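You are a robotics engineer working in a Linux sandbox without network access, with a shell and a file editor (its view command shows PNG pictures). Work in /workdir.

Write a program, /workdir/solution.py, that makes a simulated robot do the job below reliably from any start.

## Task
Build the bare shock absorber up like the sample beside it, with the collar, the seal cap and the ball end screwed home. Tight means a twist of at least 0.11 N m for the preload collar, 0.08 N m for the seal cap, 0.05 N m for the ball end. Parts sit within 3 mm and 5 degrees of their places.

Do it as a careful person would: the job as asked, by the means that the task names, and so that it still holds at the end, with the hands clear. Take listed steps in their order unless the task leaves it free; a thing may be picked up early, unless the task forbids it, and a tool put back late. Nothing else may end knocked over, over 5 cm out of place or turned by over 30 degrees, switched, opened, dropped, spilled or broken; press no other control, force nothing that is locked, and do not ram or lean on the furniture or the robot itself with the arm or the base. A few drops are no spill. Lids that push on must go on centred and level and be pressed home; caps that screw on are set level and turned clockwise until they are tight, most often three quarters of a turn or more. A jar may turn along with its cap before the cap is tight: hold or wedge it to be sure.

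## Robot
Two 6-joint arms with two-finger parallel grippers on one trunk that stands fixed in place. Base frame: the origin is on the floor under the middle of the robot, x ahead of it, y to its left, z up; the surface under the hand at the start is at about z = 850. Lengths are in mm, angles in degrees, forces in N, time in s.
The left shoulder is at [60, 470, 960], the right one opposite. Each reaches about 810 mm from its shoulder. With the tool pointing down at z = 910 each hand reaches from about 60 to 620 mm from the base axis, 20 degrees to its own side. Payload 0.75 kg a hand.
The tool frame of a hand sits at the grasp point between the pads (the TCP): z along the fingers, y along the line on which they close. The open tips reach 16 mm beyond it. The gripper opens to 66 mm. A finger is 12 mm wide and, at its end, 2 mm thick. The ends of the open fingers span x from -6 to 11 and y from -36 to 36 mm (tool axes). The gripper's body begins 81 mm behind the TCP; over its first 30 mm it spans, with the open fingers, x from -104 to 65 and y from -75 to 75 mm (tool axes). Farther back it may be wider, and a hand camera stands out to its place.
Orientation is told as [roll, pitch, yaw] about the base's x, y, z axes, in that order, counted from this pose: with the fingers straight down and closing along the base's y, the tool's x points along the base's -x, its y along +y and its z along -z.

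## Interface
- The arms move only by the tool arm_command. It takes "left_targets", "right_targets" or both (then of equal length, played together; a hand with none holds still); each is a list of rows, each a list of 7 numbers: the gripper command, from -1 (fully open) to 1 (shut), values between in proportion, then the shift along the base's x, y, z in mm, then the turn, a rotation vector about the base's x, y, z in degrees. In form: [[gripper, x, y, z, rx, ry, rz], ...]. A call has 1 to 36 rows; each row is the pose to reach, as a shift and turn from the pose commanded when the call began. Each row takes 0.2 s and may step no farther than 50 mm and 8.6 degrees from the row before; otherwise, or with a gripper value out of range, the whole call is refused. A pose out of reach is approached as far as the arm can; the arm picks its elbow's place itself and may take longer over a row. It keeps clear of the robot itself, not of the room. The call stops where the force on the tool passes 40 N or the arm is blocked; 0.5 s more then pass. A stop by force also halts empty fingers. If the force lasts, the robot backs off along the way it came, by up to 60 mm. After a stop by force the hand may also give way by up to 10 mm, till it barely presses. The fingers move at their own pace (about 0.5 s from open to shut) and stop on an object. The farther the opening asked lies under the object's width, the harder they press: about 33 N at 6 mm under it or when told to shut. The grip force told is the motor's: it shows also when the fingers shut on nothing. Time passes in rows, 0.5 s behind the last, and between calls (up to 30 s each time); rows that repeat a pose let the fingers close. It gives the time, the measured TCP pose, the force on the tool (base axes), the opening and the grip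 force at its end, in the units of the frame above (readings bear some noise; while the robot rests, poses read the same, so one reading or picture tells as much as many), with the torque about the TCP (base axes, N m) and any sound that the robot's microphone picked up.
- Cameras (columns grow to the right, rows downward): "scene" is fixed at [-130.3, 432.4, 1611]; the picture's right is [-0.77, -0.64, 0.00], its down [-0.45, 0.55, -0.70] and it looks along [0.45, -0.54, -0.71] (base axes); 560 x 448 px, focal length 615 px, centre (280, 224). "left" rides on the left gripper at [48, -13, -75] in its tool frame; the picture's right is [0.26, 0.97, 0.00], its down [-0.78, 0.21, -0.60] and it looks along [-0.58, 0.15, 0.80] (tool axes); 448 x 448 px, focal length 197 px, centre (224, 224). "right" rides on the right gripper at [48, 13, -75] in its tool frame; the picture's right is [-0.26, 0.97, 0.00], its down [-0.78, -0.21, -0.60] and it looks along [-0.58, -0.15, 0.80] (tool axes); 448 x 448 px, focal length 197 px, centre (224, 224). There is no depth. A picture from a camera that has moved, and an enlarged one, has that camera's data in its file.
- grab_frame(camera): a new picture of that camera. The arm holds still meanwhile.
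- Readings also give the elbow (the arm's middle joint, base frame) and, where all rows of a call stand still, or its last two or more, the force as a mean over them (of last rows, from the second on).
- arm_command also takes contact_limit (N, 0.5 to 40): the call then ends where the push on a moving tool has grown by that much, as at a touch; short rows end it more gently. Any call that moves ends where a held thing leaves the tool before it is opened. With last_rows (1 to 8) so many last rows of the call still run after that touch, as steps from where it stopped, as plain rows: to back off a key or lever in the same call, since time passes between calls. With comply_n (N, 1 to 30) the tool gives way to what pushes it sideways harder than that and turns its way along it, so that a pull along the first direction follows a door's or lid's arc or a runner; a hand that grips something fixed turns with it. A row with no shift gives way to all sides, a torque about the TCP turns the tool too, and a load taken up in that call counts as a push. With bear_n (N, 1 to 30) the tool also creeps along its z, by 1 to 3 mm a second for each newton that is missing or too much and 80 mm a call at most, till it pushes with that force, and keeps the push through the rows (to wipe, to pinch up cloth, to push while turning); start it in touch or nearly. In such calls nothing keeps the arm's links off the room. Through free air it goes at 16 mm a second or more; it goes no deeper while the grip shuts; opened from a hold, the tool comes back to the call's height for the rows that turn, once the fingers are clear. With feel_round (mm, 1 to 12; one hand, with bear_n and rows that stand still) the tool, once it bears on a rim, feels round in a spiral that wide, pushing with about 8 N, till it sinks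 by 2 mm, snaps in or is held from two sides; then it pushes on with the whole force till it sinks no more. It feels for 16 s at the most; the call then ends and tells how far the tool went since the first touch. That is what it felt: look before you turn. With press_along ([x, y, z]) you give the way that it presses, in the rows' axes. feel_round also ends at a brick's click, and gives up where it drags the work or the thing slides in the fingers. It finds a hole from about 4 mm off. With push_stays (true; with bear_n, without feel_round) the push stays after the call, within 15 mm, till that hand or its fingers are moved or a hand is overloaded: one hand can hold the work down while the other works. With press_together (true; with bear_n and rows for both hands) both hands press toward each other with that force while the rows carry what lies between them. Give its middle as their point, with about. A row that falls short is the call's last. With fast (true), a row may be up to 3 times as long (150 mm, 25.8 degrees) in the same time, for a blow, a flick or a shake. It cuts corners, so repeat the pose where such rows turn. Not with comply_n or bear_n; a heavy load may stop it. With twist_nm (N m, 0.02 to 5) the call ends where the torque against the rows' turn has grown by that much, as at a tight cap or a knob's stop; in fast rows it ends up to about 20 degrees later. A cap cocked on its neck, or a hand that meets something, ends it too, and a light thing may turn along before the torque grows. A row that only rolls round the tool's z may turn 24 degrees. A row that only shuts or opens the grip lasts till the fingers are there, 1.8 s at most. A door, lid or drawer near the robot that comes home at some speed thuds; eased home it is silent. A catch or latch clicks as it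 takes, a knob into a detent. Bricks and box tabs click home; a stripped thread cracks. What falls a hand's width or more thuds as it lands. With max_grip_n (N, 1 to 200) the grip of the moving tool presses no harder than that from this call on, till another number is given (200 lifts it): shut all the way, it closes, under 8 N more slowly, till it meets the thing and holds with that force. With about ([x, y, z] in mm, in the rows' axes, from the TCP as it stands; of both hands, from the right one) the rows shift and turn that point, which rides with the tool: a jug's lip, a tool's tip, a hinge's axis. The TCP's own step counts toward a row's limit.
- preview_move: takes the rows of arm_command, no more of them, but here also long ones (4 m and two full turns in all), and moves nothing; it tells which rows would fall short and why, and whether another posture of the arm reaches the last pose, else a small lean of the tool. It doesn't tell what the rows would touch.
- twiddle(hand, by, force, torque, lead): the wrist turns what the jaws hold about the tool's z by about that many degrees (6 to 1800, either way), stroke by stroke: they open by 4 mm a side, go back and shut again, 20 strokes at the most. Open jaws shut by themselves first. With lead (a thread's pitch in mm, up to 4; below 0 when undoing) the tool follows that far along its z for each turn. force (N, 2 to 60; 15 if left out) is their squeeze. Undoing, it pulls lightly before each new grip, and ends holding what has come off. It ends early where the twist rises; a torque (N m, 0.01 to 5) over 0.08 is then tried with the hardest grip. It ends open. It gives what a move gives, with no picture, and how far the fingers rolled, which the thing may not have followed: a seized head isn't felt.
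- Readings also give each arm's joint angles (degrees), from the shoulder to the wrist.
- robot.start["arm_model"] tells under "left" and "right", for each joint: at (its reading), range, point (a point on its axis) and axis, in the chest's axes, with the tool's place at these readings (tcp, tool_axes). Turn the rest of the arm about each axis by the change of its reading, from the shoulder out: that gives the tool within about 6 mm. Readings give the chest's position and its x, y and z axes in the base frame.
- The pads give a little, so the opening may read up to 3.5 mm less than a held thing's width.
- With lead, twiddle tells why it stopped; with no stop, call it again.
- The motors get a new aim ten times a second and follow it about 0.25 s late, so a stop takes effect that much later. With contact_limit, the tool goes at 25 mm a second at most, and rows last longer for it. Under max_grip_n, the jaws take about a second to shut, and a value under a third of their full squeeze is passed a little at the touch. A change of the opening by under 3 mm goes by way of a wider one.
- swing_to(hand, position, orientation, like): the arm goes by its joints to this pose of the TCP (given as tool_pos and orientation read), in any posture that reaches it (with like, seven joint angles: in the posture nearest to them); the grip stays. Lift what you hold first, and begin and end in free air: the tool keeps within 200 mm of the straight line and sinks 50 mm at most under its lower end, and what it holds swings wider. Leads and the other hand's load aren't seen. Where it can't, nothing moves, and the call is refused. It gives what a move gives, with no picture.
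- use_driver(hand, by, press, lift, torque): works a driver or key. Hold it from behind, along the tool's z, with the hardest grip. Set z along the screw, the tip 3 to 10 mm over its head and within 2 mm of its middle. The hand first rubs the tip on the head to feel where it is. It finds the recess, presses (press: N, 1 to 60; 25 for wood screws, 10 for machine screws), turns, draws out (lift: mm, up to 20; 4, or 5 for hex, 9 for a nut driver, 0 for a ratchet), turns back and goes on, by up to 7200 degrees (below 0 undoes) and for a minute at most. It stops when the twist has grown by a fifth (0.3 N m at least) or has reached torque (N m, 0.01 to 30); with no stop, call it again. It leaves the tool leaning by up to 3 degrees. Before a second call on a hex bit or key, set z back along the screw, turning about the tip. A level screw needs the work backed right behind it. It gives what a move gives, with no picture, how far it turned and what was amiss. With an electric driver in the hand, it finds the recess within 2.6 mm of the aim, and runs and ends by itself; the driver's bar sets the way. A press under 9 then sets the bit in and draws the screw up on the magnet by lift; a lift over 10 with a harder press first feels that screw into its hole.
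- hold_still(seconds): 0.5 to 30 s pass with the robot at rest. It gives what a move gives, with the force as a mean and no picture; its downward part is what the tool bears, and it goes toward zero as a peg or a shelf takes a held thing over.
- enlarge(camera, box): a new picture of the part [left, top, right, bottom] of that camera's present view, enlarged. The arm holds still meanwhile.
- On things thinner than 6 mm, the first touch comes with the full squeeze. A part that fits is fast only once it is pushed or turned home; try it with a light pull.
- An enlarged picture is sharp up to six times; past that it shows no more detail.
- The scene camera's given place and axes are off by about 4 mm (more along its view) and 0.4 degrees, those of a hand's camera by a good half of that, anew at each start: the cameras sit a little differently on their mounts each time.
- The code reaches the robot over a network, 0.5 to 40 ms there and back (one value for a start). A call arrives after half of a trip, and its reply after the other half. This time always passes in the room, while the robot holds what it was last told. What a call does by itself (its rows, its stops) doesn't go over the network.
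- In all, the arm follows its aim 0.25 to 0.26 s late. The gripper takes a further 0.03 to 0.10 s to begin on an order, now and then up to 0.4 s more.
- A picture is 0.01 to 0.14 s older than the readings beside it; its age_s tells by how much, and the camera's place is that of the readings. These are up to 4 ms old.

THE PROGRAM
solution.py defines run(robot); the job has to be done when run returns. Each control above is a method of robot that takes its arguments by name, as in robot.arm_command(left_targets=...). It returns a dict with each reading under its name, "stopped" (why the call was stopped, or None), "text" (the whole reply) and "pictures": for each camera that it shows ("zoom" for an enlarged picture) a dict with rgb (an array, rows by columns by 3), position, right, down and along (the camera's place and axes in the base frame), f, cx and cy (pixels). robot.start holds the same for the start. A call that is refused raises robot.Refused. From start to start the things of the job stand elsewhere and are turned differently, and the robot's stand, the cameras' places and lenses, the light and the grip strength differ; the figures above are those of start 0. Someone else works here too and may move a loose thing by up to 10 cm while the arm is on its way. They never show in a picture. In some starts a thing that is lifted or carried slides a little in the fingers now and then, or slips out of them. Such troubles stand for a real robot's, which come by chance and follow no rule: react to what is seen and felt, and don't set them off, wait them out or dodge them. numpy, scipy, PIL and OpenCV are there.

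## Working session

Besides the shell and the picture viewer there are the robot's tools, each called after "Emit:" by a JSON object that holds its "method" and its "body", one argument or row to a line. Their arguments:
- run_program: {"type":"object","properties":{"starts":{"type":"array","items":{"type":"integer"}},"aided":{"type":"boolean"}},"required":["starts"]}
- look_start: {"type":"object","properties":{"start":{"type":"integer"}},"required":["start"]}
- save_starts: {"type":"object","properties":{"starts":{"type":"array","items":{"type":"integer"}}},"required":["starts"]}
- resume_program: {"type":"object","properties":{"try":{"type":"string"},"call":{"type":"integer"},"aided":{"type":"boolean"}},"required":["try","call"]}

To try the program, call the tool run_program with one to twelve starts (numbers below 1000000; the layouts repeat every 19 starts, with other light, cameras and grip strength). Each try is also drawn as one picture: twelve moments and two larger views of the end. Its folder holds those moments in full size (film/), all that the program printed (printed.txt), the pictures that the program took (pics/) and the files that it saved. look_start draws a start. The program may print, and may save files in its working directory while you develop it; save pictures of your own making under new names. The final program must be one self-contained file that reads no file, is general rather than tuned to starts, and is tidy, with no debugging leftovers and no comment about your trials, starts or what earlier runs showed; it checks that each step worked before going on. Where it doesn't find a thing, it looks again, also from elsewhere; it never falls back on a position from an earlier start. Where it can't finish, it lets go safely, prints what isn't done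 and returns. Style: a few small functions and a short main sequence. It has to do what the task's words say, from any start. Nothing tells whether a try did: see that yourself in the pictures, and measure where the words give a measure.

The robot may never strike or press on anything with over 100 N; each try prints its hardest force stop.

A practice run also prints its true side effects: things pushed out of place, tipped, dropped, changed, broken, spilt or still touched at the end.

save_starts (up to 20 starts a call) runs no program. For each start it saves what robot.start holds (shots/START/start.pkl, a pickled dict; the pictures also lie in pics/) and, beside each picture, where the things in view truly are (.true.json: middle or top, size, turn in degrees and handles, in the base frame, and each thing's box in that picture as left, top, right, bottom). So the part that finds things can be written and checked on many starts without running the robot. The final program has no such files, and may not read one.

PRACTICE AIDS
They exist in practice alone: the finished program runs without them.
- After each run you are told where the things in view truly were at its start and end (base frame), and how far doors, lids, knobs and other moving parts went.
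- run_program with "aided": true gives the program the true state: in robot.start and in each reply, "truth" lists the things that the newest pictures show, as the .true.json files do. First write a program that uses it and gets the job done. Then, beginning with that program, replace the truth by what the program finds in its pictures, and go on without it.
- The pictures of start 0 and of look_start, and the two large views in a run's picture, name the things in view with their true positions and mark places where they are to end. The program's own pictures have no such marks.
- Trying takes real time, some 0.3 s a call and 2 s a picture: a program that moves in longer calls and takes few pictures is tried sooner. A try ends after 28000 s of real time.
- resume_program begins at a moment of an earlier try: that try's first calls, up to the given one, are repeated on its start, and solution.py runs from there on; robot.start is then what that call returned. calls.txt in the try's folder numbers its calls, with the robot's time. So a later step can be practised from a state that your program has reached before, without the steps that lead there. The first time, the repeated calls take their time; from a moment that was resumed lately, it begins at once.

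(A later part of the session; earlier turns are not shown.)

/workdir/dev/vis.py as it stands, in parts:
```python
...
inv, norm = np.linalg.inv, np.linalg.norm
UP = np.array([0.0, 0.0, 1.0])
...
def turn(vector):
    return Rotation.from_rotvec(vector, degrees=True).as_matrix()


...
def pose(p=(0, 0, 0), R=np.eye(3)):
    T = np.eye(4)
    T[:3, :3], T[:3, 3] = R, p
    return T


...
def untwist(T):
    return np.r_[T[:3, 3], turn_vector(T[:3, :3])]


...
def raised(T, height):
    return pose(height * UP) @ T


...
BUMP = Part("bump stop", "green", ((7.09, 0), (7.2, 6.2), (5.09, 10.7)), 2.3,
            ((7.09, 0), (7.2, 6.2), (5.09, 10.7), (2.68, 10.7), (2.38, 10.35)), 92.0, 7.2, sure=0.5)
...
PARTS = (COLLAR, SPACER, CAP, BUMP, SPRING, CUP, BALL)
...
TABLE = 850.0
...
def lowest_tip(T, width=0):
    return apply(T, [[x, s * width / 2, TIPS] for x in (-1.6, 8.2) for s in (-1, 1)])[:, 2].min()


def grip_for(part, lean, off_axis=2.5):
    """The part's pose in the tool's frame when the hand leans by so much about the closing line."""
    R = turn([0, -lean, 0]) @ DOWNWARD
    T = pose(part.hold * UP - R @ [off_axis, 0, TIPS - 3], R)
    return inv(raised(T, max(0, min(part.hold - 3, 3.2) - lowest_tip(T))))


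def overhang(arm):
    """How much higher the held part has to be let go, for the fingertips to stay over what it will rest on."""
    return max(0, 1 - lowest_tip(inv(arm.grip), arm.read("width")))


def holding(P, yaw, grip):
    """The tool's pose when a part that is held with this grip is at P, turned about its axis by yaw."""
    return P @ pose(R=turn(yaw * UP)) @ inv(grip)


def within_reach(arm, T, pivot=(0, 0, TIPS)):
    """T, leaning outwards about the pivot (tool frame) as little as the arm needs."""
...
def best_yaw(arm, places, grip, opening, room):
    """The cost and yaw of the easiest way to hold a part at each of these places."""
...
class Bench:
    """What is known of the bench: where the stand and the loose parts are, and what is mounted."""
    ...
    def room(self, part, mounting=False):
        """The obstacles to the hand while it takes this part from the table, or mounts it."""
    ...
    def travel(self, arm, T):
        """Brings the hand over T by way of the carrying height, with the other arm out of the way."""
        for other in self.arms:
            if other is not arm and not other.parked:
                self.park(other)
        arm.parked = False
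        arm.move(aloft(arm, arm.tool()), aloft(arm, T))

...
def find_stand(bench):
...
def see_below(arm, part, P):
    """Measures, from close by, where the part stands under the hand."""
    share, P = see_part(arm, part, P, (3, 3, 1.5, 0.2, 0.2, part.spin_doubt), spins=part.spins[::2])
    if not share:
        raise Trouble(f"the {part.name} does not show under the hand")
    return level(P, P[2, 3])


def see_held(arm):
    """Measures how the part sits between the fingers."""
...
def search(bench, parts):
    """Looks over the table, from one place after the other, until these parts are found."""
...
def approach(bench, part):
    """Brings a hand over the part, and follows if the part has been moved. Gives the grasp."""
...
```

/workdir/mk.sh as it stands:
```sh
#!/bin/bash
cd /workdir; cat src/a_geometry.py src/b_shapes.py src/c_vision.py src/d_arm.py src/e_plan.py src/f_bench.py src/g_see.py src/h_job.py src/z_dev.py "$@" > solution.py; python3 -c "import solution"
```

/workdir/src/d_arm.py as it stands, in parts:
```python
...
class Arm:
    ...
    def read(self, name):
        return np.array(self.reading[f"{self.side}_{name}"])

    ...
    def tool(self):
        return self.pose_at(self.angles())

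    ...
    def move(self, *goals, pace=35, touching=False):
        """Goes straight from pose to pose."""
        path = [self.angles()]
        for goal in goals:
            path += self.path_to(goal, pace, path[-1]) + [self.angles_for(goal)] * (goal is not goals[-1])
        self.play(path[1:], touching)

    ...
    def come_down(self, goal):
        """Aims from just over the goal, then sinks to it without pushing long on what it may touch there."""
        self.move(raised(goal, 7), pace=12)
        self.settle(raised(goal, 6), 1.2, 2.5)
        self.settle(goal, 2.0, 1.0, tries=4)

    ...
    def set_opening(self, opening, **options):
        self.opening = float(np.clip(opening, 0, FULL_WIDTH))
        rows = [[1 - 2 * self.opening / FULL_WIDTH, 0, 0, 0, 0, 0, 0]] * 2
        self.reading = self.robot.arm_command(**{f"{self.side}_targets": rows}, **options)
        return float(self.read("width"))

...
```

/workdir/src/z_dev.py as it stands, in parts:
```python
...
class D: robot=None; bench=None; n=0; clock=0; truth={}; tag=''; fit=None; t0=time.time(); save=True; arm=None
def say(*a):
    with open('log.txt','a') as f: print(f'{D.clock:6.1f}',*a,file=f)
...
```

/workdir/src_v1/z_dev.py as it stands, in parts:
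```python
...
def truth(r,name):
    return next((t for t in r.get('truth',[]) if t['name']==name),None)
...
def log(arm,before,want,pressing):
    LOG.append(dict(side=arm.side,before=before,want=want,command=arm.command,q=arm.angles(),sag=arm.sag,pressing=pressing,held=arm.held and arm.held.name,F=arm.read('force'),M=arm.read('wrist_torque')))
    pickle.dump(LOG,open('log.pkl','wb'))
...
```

```bash
cd /workdir; for s in 2000 2001 2012 2019; do echo == $s; awk '/TAKE bump/{f=1} /INSPECT bump/{f=0} f' runs/029_start$s/log.txt | grep -v "likely\|far \|SCAN\|stand share\|touch to" | awk '/table bump/{g=1} g' | cut -c1-200 | head -22; done
```

```text
== 2000
 657.2  [60] table bump stop share 0.86 off [ 0.55  0.62 -0.03  0.   -0.   -0.  ] doubt [3.  3.  1.5 0.2 0.2 0.1]
 657.2     like 0.88 colour 1.00 ok [373.92 127.26 849.97] spin -0 true [370.0, 137.0, 855.0] yaw 58.0 tilt 0 age 0
 660.5   settled [-0.39  1.07  1.13]
 662.4   settled [-0.2   0.35 -0.49]
 663.5   open 0 l tips [-51.59 109.86   5.81] tilt 16.0 F [-2.  1. -0.] w 13.3 g 27.4
 663.5 PUT ON bump stop call 484
 668.7  [62] held bump stop share 0.40 off [ 1.64 -0.42  1.31  2.04  0.24 -0.  ] doubt [1.5  0.7  1.5  2.   2.   0.03]
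 668.7     like 0.68 colour 1.00 ok [ 433.18   19.25 1020.22] spin -50 true [428.0, 32.0, 1027.0] yaw -36.0 tilt 9 age 0
 668.7  [63] held bump stop share 0.87 off [ 0.13  0.52  3.04  9.16 -0.25  0.  ] doubt [ 5.   1.5  7.  15.  22.   0.1]
 668.7     like 0.86 colour 1.00 ok [ 432.93   21.01 1021.95] spin -50 true [428.0, 32.0, 1027.0] yaw -36.0 tilt 9 age 0
 668.7 TROUBLE in see_held : the bump stop has tilted between the fingers
 668.7 TROUBLE in put_on : the bump stop has tilted between the fingers
 671.1   open 0 l tips [  6.46  -0.72 174.66] tilt 15.9 F [-7.  8. -3.] w 13.3 g 27.2 part [  4.77   2.11 171.86]
 671.1 PUT ON bump stop call 489
 671.1 PUT DOWN bump stop
 678.0   settled [0.05 0.09 0.62]
 679.0   settled [ 1.01 -0.42 -0.46]
 680.9   open 26 l tips [-90.98  50.6    5.8 ] tilt 18.3 F [ 0. -2.  1.] w 26.3 g 0.2 part [-93.42  52.75   2.94]
 680.9 TAKE bump stop call 494
 680.9 GRASP bump stop left yaw -40 lean -16 direct True
 686.0   open 66 l tips [-114.72   54.27  199.12] tilt 0.3 F [ 1. -3.  2.] w 65.9 g 0.1
 686.0     like 0.88 colour 1.00 ok [353.08   3.67 850.04] spin 141 true [349.0, 15.0, 864.0] yaw -39.0 tilt 0 age 0
== 2001
 567.3  [66] table bump stop share 0.81 off [-0.54 -0.49 -0.71  0.   -0.01 -0.  ] doubt [3.  3.  1.5 0.2 0.2 0.1]
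 567.3     like 0.82 colour 0.88 ok [444.72 117.32 849.29] spin 0 true [436.0, 125.0, 855.0] yaw -42.0 tilt 0 age 0
 569.9   settled [ 0.17 -0.53  0.31]
 571.7   settled [-0.04  0.13  0.28]
 572.8   open 0 l tips [109.77  -4.96   4.49] tilt 7.9 F [-5.  6.  1.] w 13.3 g 31.9
 572.8 PUT ON bump stop call 404
 578.4  [68] held bump stop share 0.53 off [ 0.44  1.05  1.57 -3.18 -0.28  0.  ] doubt [1.5  0.7  1.5  2.   2.   0.03]
 578.4     like 0.65 colour 0.88 ok [ 334.93  122.47 1021.89] spin -49 true [325.0, 132.0, 1030.0] yaw 57.0 tilt 8 age 0
 578.4  [69] held bump stop share 0.81 off [-0.72  0.01  4.24 -6.91  0.27  0.  ] doubt [ 5.   1.5  7.  15.  22.   0.1]
 578.4     like 0.74 colour 0.92 ok [ 333.42  122.65 1024.58] spin -49 true [325.0, 132.0, 1030.0] yaw 57.0 tilt 8 age 0
 578.4 TROUBLE in see_held : the bump stop has tilted between the fingers
 578.4 TROUBLE in put_on : the bump stop has tilted between the fingers
 580.6   open 0 l tips [  1.    -0.05 175.63] tilt 8.5 F [ 6. -7.  3.] w 13.3 g 32.9 part [ -0.57   1.72 174.69]
 580.6 PUT ON bump stop call 409
 582.4  [71] held bump stop share 0.80 off [ 0.05 -0.01 -0.01  0.05  0.17  0.  ] doubt [1.5  0.7  1.5  2.   2.   0.03]
 582.4     like 0.69 colour 0.92 ok [ 332.63  120.68 1021.74] spin -59 true [323.0, 130.0, 1028.0] yaw 47.0 tilt 0 age 0
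 582.4  [72] held bump stop share 0.80 off [ 0.07  0.01 -0.07  0.11  0.11 -0.  ] doubt [ 5.   1.5  7.  15.  22.   0.1]
 582.4     like 0.71 colour 0.92 ok [ 332.66  120.67 1021.68] spin -59 true [323.0, 130.0, 1028.0] yaw 47.0 tilt 0 age 0
 582.4     grip [ 2.15 -0.02 19.37] [  7.32   6.63 -56.44] l tips [ -0.05  -2.37 172.71] tilt 10.2 F [ 3. -3. -0.] w 13.3 g 32.8 part [ -1.16  -0.35 171.74]
 585.3  [73] held bump stop share 0.77 off [-0.01 -0.01 -0.   -0.04  0.04  0.  ] doubt [1.5  0.7  1.5  2.   2.   0.03]
 585.3     like 0.69 colour 0.92 ok [333.54 120.22 990.83] spin -59 true [324.0, 130.0, 997.0] yaw 47.0 tilt 0 age 0
 585.3  [74] held bump stop share 0.77 off [ 0.01  0.01 -0.04  0.13 -0.04  0.  ] doubt [ 5.   1.5  7.  15.  22.   0.1]
== 2012
 526.8  [61] table bump stop share 0.82 off [ 1.39 -0.06 -1.4   0.02  0.01 -0.  ] doubt [3.  3.  1.5 0.2 0.2 0.1]
 526.8     like 0.82 colour 1.00 ok [303.08 -16.02 848.6 ] spin -0 true [301.0, -17.0, 855.0] yaw 10.0 tilt 0 age 0
 528.4   settled [ 0.76 -0.07 -0.39]
 530.3   settled [-0.1  -0.81 -0.36]
 531.4   open 0 r tips [-73.46   6.17   2.84] tilt 7.9 F [-2. -5. -0.] w 13.0 g 28.5
 531.4 PUT ON bump stop call 392
 534.4  [63] held bump stop share 0.60 off [ 0.97 -0.53  2.    4.03 -1.08  0.  ] doubt [1.5  0.7  1.5  2.   2.   0.03]
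 534.4     like 0.71 colour 0.88 ok [ 376.35  -20.49 1022.1 ] spin 160 true [376.0, -22.0, 1029.0] yaw 35.0 tilt 4 age 0
 534.4  [64] held bump stop share 0.79 off [ 0.57  0.21  2.88  7.4  -0.48  0.  ] doubt [ 5.   1.5  7.  15.  22.   0.1]
 534.4     like 0.83 colour 0.92 ok [ 376.44  -21.37 1022.94] spin 160 true [376.0, -22.0, 1029.0] yaw 35.0 tilt 4 age 0
 534.4 TROUBLE in see_held : the bump stop has tilted between the fingers
 534.4 TROUBLE in put_on : the bump stop has tilted between the fingers
 536.7   open 0 r tips [ -0.85  -0.78 174.46] tilt 9.7 F [-6. -9. -5.] w 13.0 g 28.8 part [  1.02  -1.58 173.13]
 536.7 PUT ON bump stop call 397
 536.7 PUT DOWN bump stop
 546.1   settled [-0.34  0.1   1.12]
 547.1   settled [-0.07  0.44 -0.35]
 548.2   open 26 r tips [-87.54 -33.34   2.74] tilt 11.5 F [1. 2. 4.] w 26.7 g 0.2 part [-87.55 -35.36   1.39]
 548.2 TAKE bump stop call 403
 548.2 GRASP bump stop right yaw 60 lean -8 direct True
 553.7   open 66 r tips [-113.45  -35.54  196.24] tilt 0.4 F [3. 7. 2.] w 65.9 g 0.1
 553.7     like 0.92 colour 0.92 ok [ 296.4  -133.91  849.87] spin -167 true [296.0, -135.0, 864.0] yaw -165.0 tilt 0 age 0
== 2019
 685.4  [75] table bump stop share 0.86 off [ 0.08  0.76 -0.14 -0.01  0.    0.  ] doubt [3.  3.  1.5 0.2 0.2 0.1]
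 685.4     like 0.88 colour 1.00 ok [376.51 133.65 849.86] spin 0 true [370.0, 137.0, 855.0] yaw 58.0 tilt 0 age 0
 686.9   settled [ 0.28 -0.31 -0.63]
 688.8   settled [-0.89  0.52  0.39]
 689.9   open 0 l tips [-51.08 109.25   5.03] tilt 16.2 F [-2.  2.  0.] w 13.3 g 24.9
 689.9 PUT ON bump stop call 476
 695.1  [77] held bump stop share 0.28 off [-0.12  0.64  0.41 -0.65  0.13  0.  ] doubt [1.5  0.7  1.5  2.   2.   0.03]
 695.1     like 0.46 colour 1.00 NO [ 431.79   27.89 1020.11] spin -50 true [427.0, 31.0, 1023.0] yaw -45.0 tilt 17 age 0
 695.1  [78] held bump stop share 0.86 off [  1.88  -1.17  -1.23 -16.17  -0.09  -0.  ] doubt [ 5.   1.5  7.  15.  22.   0.1]
 695.1     like 0.86 colour 1.00 ok [ 431.65   25.19 1018.47] spin -50 true [427.0, 31.0, 1023.0] yaw -45.0 tilt 17 age 0
 695.1 TROUBLE in see_held : the bump stop has tilted between the fingers
 695.1 TROUBLE in put_on : the bump stop has tilted between the fingers
 697.6   open 0 l tips [  3.14  -1.28 174.73] tilt 15.7 F [-8.  9. -4.] w 12.2 g 24.7 part [  0.99  -0.59 168.35]
 697.6 PUT ON bump stop call 481
 697.6 PUT DOWN bump stop
 706.4   settled [-1.15 -0.2   0.19]
 710.1   settled [-1.55  0.2  -3.27]
 712.1   open 26 l tips [-87.82  52.5    9.76] tilt 24.5 F [ 2. -2.  0.] w 26.9 g 0.1 part [-87.97  54.2    3.22]
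 712.1 TAKE bump stop call 491
 712.1 GRASP bump stop left yaw -40 lean -16 direct True
 718.0   open 66 l tips [-111.93   52.86  193.27] tilt 0.1 F [ 2. -3.  2.] w 65.6 g 0.1
 718.0     like 0.89 colour 1.00 ok [355.13  11.35 850.04] spin 141 true [349.0, 15.0, 864.0] yaw -39.0 tilt 0 age 0
```

```bash
cd /workdir; grep -h "heard" runs/0*/log.txt | sed 's/.*heard/heard/' | cut -c1-60 | sort | uniq -c; grep -l crack runs/*/log.txt; python3 - <<'E'
import glob,re,collections,numpy as np
M=collections.defaultdict(list)
for f in sorted(glob.glob('/workdir/runs/02[2469]*/log.txt')):
    part=None; best={}
    for l in open(f):
        m=re.search(r'SCREW (.*) call',l)
        if m: part=m.group(1)
        if 'TAKE' in l: part=None
        m=re.search(r'turned \d+ tw (\S+) med (\S+)',l)
        if m and part: best[part]=max(best.get(part,0),float(m.group(1))-float(m.group(2)))
    for p,v in best.items(): M[p].append(round(v,2))
for p,v in M.items(): print(p,sorted(v))
E
grep -n "turned" runs/029_start2011/log.txt | awk '$6>0.4' | cut -c1-200
```

```text
     17 heard: thud']
preload collar [0.21, 0.22, 0.22, 0.22, 0.23, 0.23, 0.23, 0.23, 0.23, 0.24, 0.24, 0.24, 0.25, 0.25, 0.25, 0.25, 0.25, 0.25, 0.25, 0.25, 0.25, 0.25, 0.26, 0.26, 0.26, 0.26, 0.27, 0.27, 0.27, 0.28, 0.28, 0.29, 0.29, 0.29, 0.29, 0.31, 0.31, 0.31, 0.32, 0.33, 0.33, 0.36, 0.37, 0.38, 0.39, 0.45, 0.63, 0.67]
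seal cap [0.13, 0.14, 0.14, 0.15, 0.15, 0.15, 0.15, 0.16, 0.16, 0.16, 0.17, 0.17, 0.17, 0.17, 0.17, 0.18, 0.18, 0.18, 0.19, 0.19, 0.19, 0.19, 0.19, 0.19, 0.2, 0.2, 0.2, 0.2, 0.2, 0.2, 0.2, 0.2, 0.21, 0.22, 0.22, 0.23, 0.23, 0.23, 0.23, 0.24, 0.24, 0.24, 0.25, 0.26, 0.26, 0.28]
ball end [0.11, 0.11, 0.11, 0.11, 0.11, 0.12, 0.12, 0.12, 0.12, 0.12, 0.12, 0.12, 0.13, 0.13, 0.13, 0.13, 0.13, 0.14, 0.14, 0.14, 0.14, 0.14, 0.14, 0.14, 0.14, 0.14, 0.15, 0.15, 0.15, 0.15, 0.15, 0.15, 0.15, 0.15, 0.15, 0.17, 0.17, 0.17, 0.17, 0.18, 0.18, 0.2]
181: 258.5    turned 1136 tw 0.66 med 0.14 lag6 1.7 r tips [-2.01 -0.71 38.75] tilt 0.5 F [10. 13. 10.] w 27.8 g 20.8 106.0 [375.0, -20.0, 889.0] 0
191: 273.1    turned 1172 tw 0.77 med 0.14 lag6 1.9 r tips [-1.57 -0.46 38.56] tilt 0.4 F [6. 9. 9.] w 27.8 g 21.1 106.0 [375.0, -20.0, 889.0] 0
652:1008.9    turned 1162 tw 0.10 med 0.10 lag6 0.7 r tips [ -0.01   0.52 128.38] tilt 3.2 F [ 8. 12.  5.] w 10.5 g 19.3 -105.0 [375.0, -20.0, 988.0] 0
653:1010.4    turned 1184 tw 0.12 med 0.10 lag6 0.5 r tips [  0.12   0.33 128.36] tilt 3.2 F [ 9. 12.  4.] w 10.5 g 19.2 -126.0 [375.0, -20.0, 988.0] 0
654:1012.0    turned 1206 tw 0.07 med 0.10 lag6 0.6 r tips [  0.24   0.21 128.41] tilt 2.9 F [ -8. -11.   0.] w 10.5 g 18.7 -147.0 [375.0, -20.0, 988.0] 0
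655:1013.5    turned 1228 tw 0.13 med 0.10 lag6 0.6 r tips [  0.35   0.07 128.36] tilt 3.1 F [ -9. -12.  -0.] w 10.5 g 18.9 -169.0 [375.0, -20.0, 988.0] 0
656:1014.4    turned 1235 tw 0.13 med 0.11 lag6 0.2 r tips [  0.42  -0.04 128.32] tilt 2.9 F [ -6. -10.  -1.] w 10.5 g 19.2 -176.0 [375.0, -20.0, 988.0] 0
661:1031.7    turned 1257 tw 0.07 med 0.10 lag6 0.5 r tips [ -0.1    0.59 129.76] tilt 3.1 F [-2. -3. -1.] w 10.5 g 20.0 164.0 [375.0, -20.0, 988.0] 0
662:1033.2    turned 1279 tw 0.09 med 0.10 lag6 0.5 r tips [  0.22   0.52 129.66] tilt 3.2 F [ 8. 12.  4.] w 10.5 g 19.7 143.0 [375.0, -20.0, 988.0] 0
663:1034.8    turned 1301 tw 0.11 med 0.10 lag6 0.4 r tips [  0.49   0.29 129.73] tilt 3.2 F [-4. -6.  0.] w 10.5 g 19.3 121.0 [375.0, -20.0, 988.0] 0
664:1036.3    turned 1323 tw 0.09 med 0.10 lag6 0.4 r tips [  0.61  -0.04 129.68] tilt 3.3 F [ -7. -12.  -1.] w 10.5 g 19.8 100.0 [375.0, -20.0, 988.0] 0
665:1037.2    turned 1330 tw 0.12 med 0.10 lag6 0.3 r tips [  0.63  -0.22 129.67] tilt 3.3 F [ -7. -11.  -1.] w 10.5 g 18.9 93.0 [375.0, -20.0, 988.0] 0
670:1047.7    turned 1352 tw 0.09 med 0.10 lag6 0.6 r tips [  0.05  -0.93 122.62] tilt 2.4 F [2. 3. 0.] w 26.2 g 18.7 93.0 [375.0, -20.0, 988.0] 0
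671:1049.2    turned 1374 tw 0.11 med 0.10 lag6 0.5 r tips [ -0.38  -0.82 122.62] tilt 2.3 F [ 1.  3. -1.] w 26.2 g 18.6 93.0 [375.0, -20.0, 988.0] 0
672:1050.7    turned 1396 tw 0.16 med 0.11 lag6 0.4 r tips [ -0.49  -0.85 122.68] tilt 2.5 F [ -8. -13.  -1.] w 26.2 g 19.4 89.0 [375.0, -20.0, 988.0] 0
673:1052.2    turned 1418 tw 0.07 med 0.10 lag6 0.6 r tips [ -0.65  -0.67 122.73] tilt 2.7 F [ -8. -12.  -2.] w 26.2 g 18.7 85.0 [375.0, -20.0, 988.0] 0
674:1053.2    turned 1425 tw 0.11 med 0.11 lag6 0.3 r tips [ -0.73  -0.41 122.61] tilt 2.7 F [ -9. -12.  -2.] w 26.2 g 19.1 85.0 [375.0, -20.0, 988.0] 0
679:1062.4    turned 1447 tw 0.06 med 0.10 lag6 0.4 r tips [ -0.2   -0.77 128.06] tilt 2.9 F [ 9. 12.  5.] w 11.1 g 18.8 62.0 [375.0, -20.0, 988.0] 0
680:1064.0    turned 1469 tw 0.12 med 0.11 lag6 0.6 r tips [ -0.45  -0.68 128.04] tilt 2.9 F [5. 8. 3.] w 11.1 g 18.7 41.0 [375.0, -20.0, 988.0] 0
681:1065.5    turned 1491 tw 0.11 med 0.11 lag6 0.7 r tips [ -0.56  -0.44 128.01] tilt 2.8 F [-6. -8.  1.] w 11.1 g 18.7 20.0 [375.0, -20.0, 988.0] 0
682:1067.0    turned 1513 tw 0.10 med 0.11 lag6 0.5 r tips [ -0.54  -0.36 128.06] tilt 3.1 F [ -7. -10.   0.] w 11.1 g 18.6 -2.0 [375.0, -20.0, 988.0] 0
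683:1068.0    turned 1520 tw 0.09 med 0.10 lag6 0.4 r tips [ -0.55  -0.38 128.04] tilt 3.0 F [ -8. -10.   1.] w 11.1 g 18.3 -9.0 [375.0, -20.0, 988.0] 0
688:1076.9    turned 1542 tw 0.12 med 0.11 lag6 0.5 r tips [ -0.09  -0.1  128.77] tilt 3.1 F [6. 8. 3.] w 11.3 g 19.0 -33.0 [375.0, -20.0, 988.0] 0
689:1078.5    turned 1564 tw 0.10 med 0.10 lag6 0.7 r tips [ -0.08  -0.12 128.76] tilt 3.1 F [-2. -4. -5.] w 11.1 g 18.9 -54.0 [375.0, -20.0, 988.0] 0
690:1080.0    turned 1586 tw 0.14 med 0.11 lag6 0.6 r tips [  0.03  -0.22 128.71] tilt 3.1 F [ -7. -10.   1.] w 11.1 g 19.1 -75.0 [375.0, -20.0, 988.0] 0
691:1081.5    turned 1608 tw 0.08 med 0.10 lag6 0.6 r tips [  0.61  -0.19 128.64] tilt 2.9 F [ -8. -11.  -0.] w 10.8 g 17.3 -85.0 [375.0, -20.0, 988.0] 0
692:1083.0    turned 1615 tw 0.02 med 0.10 lag6 0.1 r tips [  1.05  -0.26 128.65] tilt 3.3 F [4. 6. 6.] w 10.5 g 17.5 -88.0 [375.0, -20.0, 988.0] 0
697:1092.0    turned 1637 tw 0.14 med 0.10 lag6 0.5 r tips [ -0.12   0.06 128.67] tilt 3.0 F [ 7. 10.  4.] w 10.5 g 18.1 -100.0 [375.0, -20.0, 988.0] 0
698:1093.5    turned 1659 tw 0.15 med 0.11 lag6 0.6 r tips [ -0.02  -0.04 128.56] tilt 3.0 F [ 8. 10.  5.] w 10.5 g 18.0 -121.0 [375.0, -20.0, 988.0] 0
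699:1095.1    turned 1681 tw 0.19 med 0.11 lag6 0.4 r tips [  0.02  -0.07 128.62] tilt 3.1 F [-7. -9. -1.] w 10.5 g 18.2 -141.0 [375.0, -20.0, 988.0] 0
704:1104.2    turned 1687 tw 0.14 med 0.11 lag6 0.5 r tips [ -0.03   0.88 133.9 ] tilt 3.7 F [ 9. 11.  8.] w 12.7 g 19.7 -142.0 [375.0, -20.0, 988.0] 0
705:1105.6    turned 1693 tw 0.09 med 0.11 lag6 0.1 r tips [ -0.14   0.19 128.27] tilt 3.1 F [4. 7. 7.] w 10.8 g 18.5 -141.0 [375.0, -20.0, 988.0] 0
710:1110.3    turned 1699 tw 0.17 med 0.11 lag6 0.7 r tips [ -0.05  -0.26 129.48] tilt 3.2 F [ 8. 12.  6.] w 11.1 g 32.5 -146.0 [375.0, -20.0, 988.0] 0
711:1111.4    turned 1705 tw 0.17 med 0.11 lag6 0.7 r tips [  0.09  -0.01 129.37] tilt 3.1 F [ -8. -11.   0.] w 11.1 g 32.8 -151.0 [375.0, -20.0, 988.0] 0
712:1112.4    turned 1711 tw 0.11 med 0.11 lag6 0.4 r tips [  0.12   0.08 128.97] tilt 3.0 F [ 5.  7. 10.] w 10.8 g 31.9 -151.0 [375.0, -20.0, 988.0] 0
713:1113.3    turned 1717 tw 0.10 med 0.11 lag6 0.6 r tips [ -0.2    0.2  128.87] tilt 3.1 F [ 7. 10.  4.] w 10.5 g 31.5 -151.0 [375.0, -20.0, 988.0] 0
714:1114.2    turned 1723 tw 0.19 med 0.11 lag6 0.8 r tips [ -0.11   0.52 128.85] tilt 2.9 F [ -8. -12.  -1.] w 10.5 g 32.5 -152.0 [375.0, -20.0, 988.0] 0
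715:1115.1    turned 1729 tw 0.23 med 0.11 lag6 0.5 r tips [  0.04   0.52 128.78] tilt 3.4 F [2. 2. 0.] w 10.5 g 32.1 -157.0 [375.0, -20.0, 988.0] 0
720:1120.2    turned 1735 tw 0.28 med 0.11 lag6 0.8 r tips [  0.17  -0.33 129.06] tilt 3.0 F [ 7. 11.  3.] w 10.8 g 32.1 -163.0 [375.0, -20.0, 988.0] 0
```

```bash
cd /workdir; sed -n '656,670p;699,705p' runs/029_start2011/log.txt | cut -c1-160; cat dev/plays.py; cd dev; python3 plays.py 029 2011:1038:1047 2011:1096:1104 | cut -c1-230
```

```text
1014.4    turned 1235 tw 0.13 med 0.11 lag6 0.2 r tips [  0.42  -0.04 128.32] tilt 2.9 F [ -6. -10.  -1.] w 10.5 g 19.2 -176.0 [375.0, -20.0, 988.0] 0
1016.4   open 40 r tips [  0.3    0.08 128.32] tilt 2.8 F [-1. -2. -1.] w 40.5 g 0.0
1016.4   stroke 21.0 most 0.04 rolled False
1028.3   settled [ 0.56  0.28 -1.02]
1030.2   open 0 r tips [ -0.48   0.57 129.66] tilt 3.2 F [1. 2. 1.] w 10.5 g 19.9
1031.7    turned 1257 tw 0.07 med 0.10 lag6 0.5 r tips [ -0.1    0.59 129.76] tilt 3.1 F [-2. -3. -1.] w 10.5 g 20.0 164.0 [375.0, -20.0, 988.0] 0
1033.2    turned 1279 tw 0.09 med 0.10 lag6 0.5 r tips [  0.22   0.52 129.66] tilt 3.2 F [ 8. 12.  4.] w 10.5 g 19.7 143.0 [375.0, -20.0, 988.0] 0
1034.8    turned 1301 tw 0.11 med 0.10 lag6 0.4 r tips [  0.49   0.29 129.73] tilt 3.2 F [-4. -6.  0.] w 10.5 g 19.3 121.0 [375.0, -20.0, 988.0] 0
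1036.3    turned 1323 tw 0.09 med 0.10 lag6 0.4 r tips [  0.61  -0.04 129.68] tilt 3.3 F [ -7. -12.  -1.] w 10.5 g 19.8 100.0 [375.0, -20.0, 988.0] 0
1037.2    turned 1330 tw 0.12 med 0.10 lag6 0.3 r tips [  0.63  -0.22 129.67] tilt 3.3 F [ -7. -11.  -1.] w 10.5 g 18.9 93.0 [375.0, -20.0, 988.0] 0
1039.2   open 40 r tips [  0.41  -0.   129.67] tilt 3.3 F [-2. -2. -2.] w 39.4 g 0.0
1039.2   stroke 21.0 most 0.02 rolled False
1044.6   settled [0.66 0.49 1.19]
1046.1   open 0 r tips [ -0.56  -1.17 122.71] tilt 2.5 F [ -8. -10.  -1.] w 26.2 g 19.3
1047.7    turned 1352 tw 0.09 med 0.10 lag6 0.6 r tips [  0.05  -0.93 122.62] tilt 2.4 F [2. 3. 0.] w 26.2 g 18.7 93.0 [375.0, -20.0, 988.0] 0
1095.1    turned 1681 tw 0.19 med 0.11 lag6 0.4 r tips [  0.02  -0.07 128.62] tilt 3.1 F [-7. -9. -1.] w 10.5 g 18.2 -141.0 [375.0, -20.0, 988.0] 0
1096.6   open 40 r tips [ -0.1    0.05 128.72] tilt 3.1 F [-0. -1. -1.] w 39.4 g 0.0
1096.6   stroke 21.0 most 0.09 rolled False
1101.3   settled [ 0.29  0.73 -0.32]
1103.2   open 0 r tips [ -0.45   1.21 134.38] tilt 3.6 F [-7. -9.  0.] w 13.2 g 20.2
1104.2    turned 1687 tw 0.14 med 0.11 lag6 0.5 r tips [ -0.03   0.88 133.9 ] tilt 3.7 F [ 9. 11.  8.] w 12.7 g 19.7 -142.0 [375.0, -20.0, 988.0] 0
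1105.6    turned 1693 tw 0.09 med 0.11 lag6 0.1 r tips [ -0.14   0.19 128.27] tilt 3.1 F [4. 7. 7.] w 10.8 g 18.5 -141.0 [375.0, -20.0, 988.0] 0
import pickle,numpy as np,sys
np.set_printoptions(precision=2,suppress=True,linewidth=250)
for a in sys.argv[2:]:
    s,t0,t1=a.split(':'); print(a)
    for p in pickle.load(open(f'../runs/{sys.argv[1]}_start{s}/plays.pkl','rb')):
        if float(t0)<p['clock']<float(t1): print('%.1f'%p['clock'],p['n'],'q',p['q'][:5].round(1),'cmd-q',(p['cmd']-p['q'])[:5],'want-q',(p['want']-p['q'])[:5],'sag',p['sag0'][:5],'miss',(p['J'][:3]@(p['want']-p['q'])).round(1))
2011:1038:1047
1042.7 14 q [54.2 43.2 34.9  1.9 99.7] cmd-q [-0.22 -0.31 -1.04 -0.16  0.1 ] want-q [ 0.01 -0.01  1.31 -0.12 -0.54] sag [-0.03 -0.85 -1.79 -0.12  0.54] miss [-0.5 -1.2 -6.7]
1043.7 1 q [54.2 43.2 35.1  1.8 99.9] cmd-q [-0.15 -0.57 -0.15 -0.24 -0.23] want-q [-0.03  0.01  1.09 -0.03 -0.67] sag [-0.03 -0.85 -1.79 -0.12  0.54] miss [ 0.1 -0.5 -5.7]
1044.6 1 q [54.2 43.2 36.4  1.8 99.2] cmd-q [-0.24 -0.71 -0.37 -0.26 -0.27] want-q [-0.02 -0.   -0.22 -0.03 -0.04] sag [-0.03 -0.85 -0.7  -0.16 -0.13] miss [0.6 0.4 1.2]
2011:1096:1104
1099.5 10 q [54.1 43.1 36.2  2.  99.5] cmd-q [-0.14 -0.22 -1.23 -0.32 -0.15] want-q [ 0.11  0.08  0.02 -0.22 -0.31] sag [-0.04 -0.85 -0.7  -0.18  0.06] miss [ 0.4  1.  -0.9]
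1100.4 1 q [54.1 43.2 36.6  2.  98.8] cmd-q [-0.09 -0.69 -1.39 -0.26  0.35] want-q [ 0.   -0.12 -0.42  0.    0.39] sag [-0.04 -0.85 -0.7  -0.18  0.06] miss [-0.2 -0.3  3.3]
1101.3 1 q [54.1 43.2 36.1  2.  99.5] cmd-q [-0.07 -0.77 -1.33 -0.05  0.1 ] want-q [-0.    0.    0.07  0.06 -0.25] sag [-0.04 -0.85 -0.84 -0.18  0.25] miss [ 0.3  0.7 -0.3]
```

```bash
cd /workdir; python3 - <<'E'
import glob,re,collections,numpy as np
rows=[]
for f in sorted(glob.glob('/workdir/runs/02[69]*/log.txt')):
    ctx=None
    for l in open(f):
        m=re.search(r'(SCREW|TAKE|PUT ON|PUT DOWN) ([a-z ]+?)( call|$)',l)
        if m: ctx=m.group(1)+' '+m.group(2).strip()
        m=re.search(r'settled \[(.*)\]',l)
        if m:
            v=np.array(m.group(1).split(),float)
            rows.append((f.split('/')[-2],l.split()[0],ctx,v))
print(len(rows))
for r in rows:
    if np.linalg.norm(r[3][:2])>2.1 or abs(r[3][2])>2.6: print(r)
E
```

```text
1339
('026_start215', '628.3', 'TAKE shock spring', array([ 0.04,  0.53, -4.64]))
('026_start400', '610.1', 'TAKE ball end', array([ 1.06, -2.88,  1.43]))
('029_start2005', '501.9', 'TAKE shock spring', array([-0.52,  0.17, -3.16]))
('029_start2019', '108.7', 'TAKE preload collar', array([ 0.34, -2.1 ,  1.86]))
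('029_start2019', '710.1', 'PUT DOWN bump stop', array([-1.55,  0.2 , -3.27]))
```

```bash
cd /workdir; python3 - <<'E'
import glob,re,collections,numpy as np
n=0;bad=[]
for f in sorted(glob.glob('/workdir/runs/02[469]*/log.txt')):
    ctx=None; Z=collections.defaultdict(list)
    for l in open(f):
        m=re.search(r'(SCREW|TAKE|PUT ON|PUT DOWN|INSPECT) ([a-z ]+?)( call|$)',l)
        if m: ctx=m.group(1)+' '+m.group(2).strip()
        m=re.search(r'open 0 \w tips \[(.*?)\].* w (\S+)',l)
        if m and ctx.startswith('SCREW'): Z[ctx].append((float(l.split()[0]),float(m.group(1).split()[2]),float(m.group(2))))
    for c,v in Z.items():
        v=np.array(v); n+=len(v); d=v[:,1]-np.polyval(np.polyfit(np.arange(len(v)),v[:,1],1),np.arange(len(v)))
        for k in np.where(abs(d)>2.3)[0]: bad.append((f.split('/')[-2],c,v[k],d[k].round(1)))
print(n); [print(b) for b in bad]
E
cat > src/exp7.py <<'E'

def _run(robot):
    bench=Bench(robot); find_stand(bench); search(bench,PARTS); D.save=False
    rng=np.random.default_rng(int(abs(robot.start['left_tool_pos'][0])*10)); part=BUMP
    arm,yaw,grip,direct=approach(bench,part); P=bench.loose.pop(part); home=P[:3,3].copy(); first=True
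    for k in range(36):
        force=(200,15,7)[k%3]; hold=(7.2,5.5)[k//3%2]; lean=rng.choice([0,8,-8,16,-16])
        object.__setattr__(part,'hold',hold); grip=grip_for(part,lean)
        cost,yaw=best_yaw(arm,[pose(P[:3,3])],grip,2*part.radius+16,bench.room(part))
        if cost==np.inf: continue
        try:
            T=holding(pose(P[:3,3]),yaw,grip); arm.opening=2*part.radius+16
            if first: bench.travel(arm,T); first=False
            else: arm.move(within_reach(arm,raised(arm.tool(),30)))
            arm.move(within_reach(arm,raised(T,part.height-part.hold+25)))
            P=see_below(arm,part,P); T=holding(pose(P[:3,3]),yaw,grip)
            arm.come_down(T); w=arm.set_opening(0,max_grip_n=force); g=float(arm.read('grip_force'))
            low=lowest_tip(arm.tool(),w)-P[2,3]
            aligned=pose(P[:3,3],turn(yaw*UP)); arm.held,arm.grip,arm.spin=part,inv(arm.tool())@aligned,inv(aligned)@P; arm.grip[1,3]=0; g0=arm.grip
            arm.move(within_reach(arm,raised(T,50)),pace=25); robot.hold_still(seconds=3)
            try: see_held(arm)
            except Trouble as e: pass
            s=untwist(inv(g0)@arm.grip)
            say('TRIAL',force,hold,lean,'low %.1f w %.1f g %.0f'%(low,w,g),'slide',' '.join('%.1f'%v for v in s[:5]),'true',D.truth[part.name]['tilt'])
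            arm.come_down(raised(holding(pose(np.r_[P[:2,3],P[2,3]]),yaw,arm.grip),overhang(arm))); arm.set_opening(2*part.radius+16); arm.held=None
            P=pose(np.r_[P[:2,3],TABLE])
        except Trouble as e:
            say('TRIAL failed',e); arm.set_opening(40); arm.held=None; object.__setattr__(part,'hold',7.2)
            bench.loose[part]=P
            try: arm,yaw,grip,direct=approach(bench,part); P=bench.loose.pop(part); first=True
            except Trouble: break
E
./mk.sh src/exp7.py
```

```text
1009
('024_start302', 'SCREW ball end', array([1019.2 ,  135.35,    9.5 ]), np.float64(5.8))
('024_start305', 'SCREW ball end', array([676.9 , 132.56,  11.  ]), np.float64(2.5))
('024_start321', 'SCREW ball end', array([909.5 , 125.15,  10.4 ]), np.float64(-4.1))
('026_start309', 'SCREW seal cap', array([534.5 ,  89.92,  18.1 ]), np.float64(3.7))
('026_start309', 'SCREW seal cap', array([723.9 ,  80.52,  18.4 ]), np.float64(-3.9))
('026_start309', 'SCREW seal cap', array([794.8 ,  88.55,  17.8 ]), np.float64(4.7))
('026_start309', 'SCREW ball end', array([1240.  ,  127.12,   10.5 ]), np.float64(-3.0))
('026_start309', 'SCREW ball end', array([1294.4,  126.8,   10.9]), np.float64(-3.0))
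('026_start402', 'SCREW ball end', array([668.8 , 133.99,  11.  ]), np.float64(3.6))
('026_start407', 'SCREW ball end', array([818.1 , 125.22,  10.9 ]), np.float64(-3.4))
('026_start407', 'SCREW ball end', array([868.9 , 131.21,  11.2 ]), np.float64(2.7))
('026_start408', 'SCREW ball end', array([738.6 , 133.72,  11.5 ]), np.float64(2.9))
('026_start412', 'SCREW ball end', array([747.1 , 134.79,  10.9 ]), np.float64(3.0))
('029_start2000', 'SCREW seal cap', array([462.6,  83.1,  18.1]), np.float64(-2.6))
('029_start2000', 'SCREW seal cap', array([505.8 ,  88.22,  18.1 ]), np.float64(2.8))
('029_start2000', 'SCREW ball end', array([928.1 , 128.94,  10.7 ]), np.float64(-2.6))
('029_start2000', 'SCREW ball end', array([964.2 , 135.64,  12.9 ]), np.float64(4.5))
('029_start2000', 'SCREW ball end', array([976.9 , 133.44,  10.4 ]), np.float64(2.5))
('029_start2000', 'SCREW ball end', array([1066.2,  126.6,   10.4]), np.float64(-3.1))
('029_start2001', 'SCREW seal cap', array([452.9 ,  83.29,  18.3 ]), np.float64(-2.5))
('029_start2001', 'SCREW ball end', array([930.7 , 127.51,  10.8 ]), np.float64(-2.6))
('029_start2003', 'SCREW ball end', array([862.7 , 127.69,  10.8 ]), np.float64(-2.4))
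('029_start2004', 'SCREW ball end', array([690.8 , 132.77,  10.8 ]), np.float64(3.0))
('029_start2006', 'SCREW ball end', array([681.5, 132.1,  11.3]), np.float64(2.9))
('029_start2006', 'SCREW ball end', array([834.5 , 126.82,  11.1 ]), np.float64(-2.6))
('029_start2006', 'SCREW ball end', array([849.4 , 135.12,   9.7 ]), np.float64(5.7))
('029_start2011', 'SCREW preload collar', array([240.8 ,  43.17,  27.3 ]), np.float64(3.3))
('029_start2011', 'SCREW seal cap', array([478.2 ,  82.91,  18.1 ]), np.float64(-3.2))
('029_start2011', 'SCREW seal cap', array([499.9 ,  87.84,  17.8 ]), np.float64(2.6))
('029_start2011', 'SCREW ball end', array([797.6 , 133.98,  10.8 ]), np.float64(3.3))
('029_start2011', 'SCREW ball end', array([875.8 , 132.57,  10.8 ]), np.float64(2.3))
('029_start2011', 'SCREW ball end', array([935.6 , 132.46,  10.5 ]), np.float64(2.5))
('029_start2011', 'SCREW ball end', array([991.9 , 125.56,  10.5 ]), np.float64(-4.0))
('029_start2011', 'SCREW ball end', array([1046.1 ,  122.71,   26.2 ]), np.float64(-6.6))
('029_start2011', 'SCREW ball end', array([1103.2 ,  134.38,   13.2 ]), np.float64(5.5))
('029_start2012', 'SCREW seal cap', array([494.2 ,  83.23,  18.1 ]), np.float64(2.5))
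('029_start2012', 'SCREW ball end', array([1167.6 ,  131.17,   11.3 ]), np.float64(3.0))
('029_start2019', 'SCREW seal cap', array([458.1 ,  90.11,  18.  ]), np.float64(2.6))
('029_start2019', 'SCREW ball end', array([1241.9 ,  125.89,   10.9 ]), np.float64(-2.3))
```

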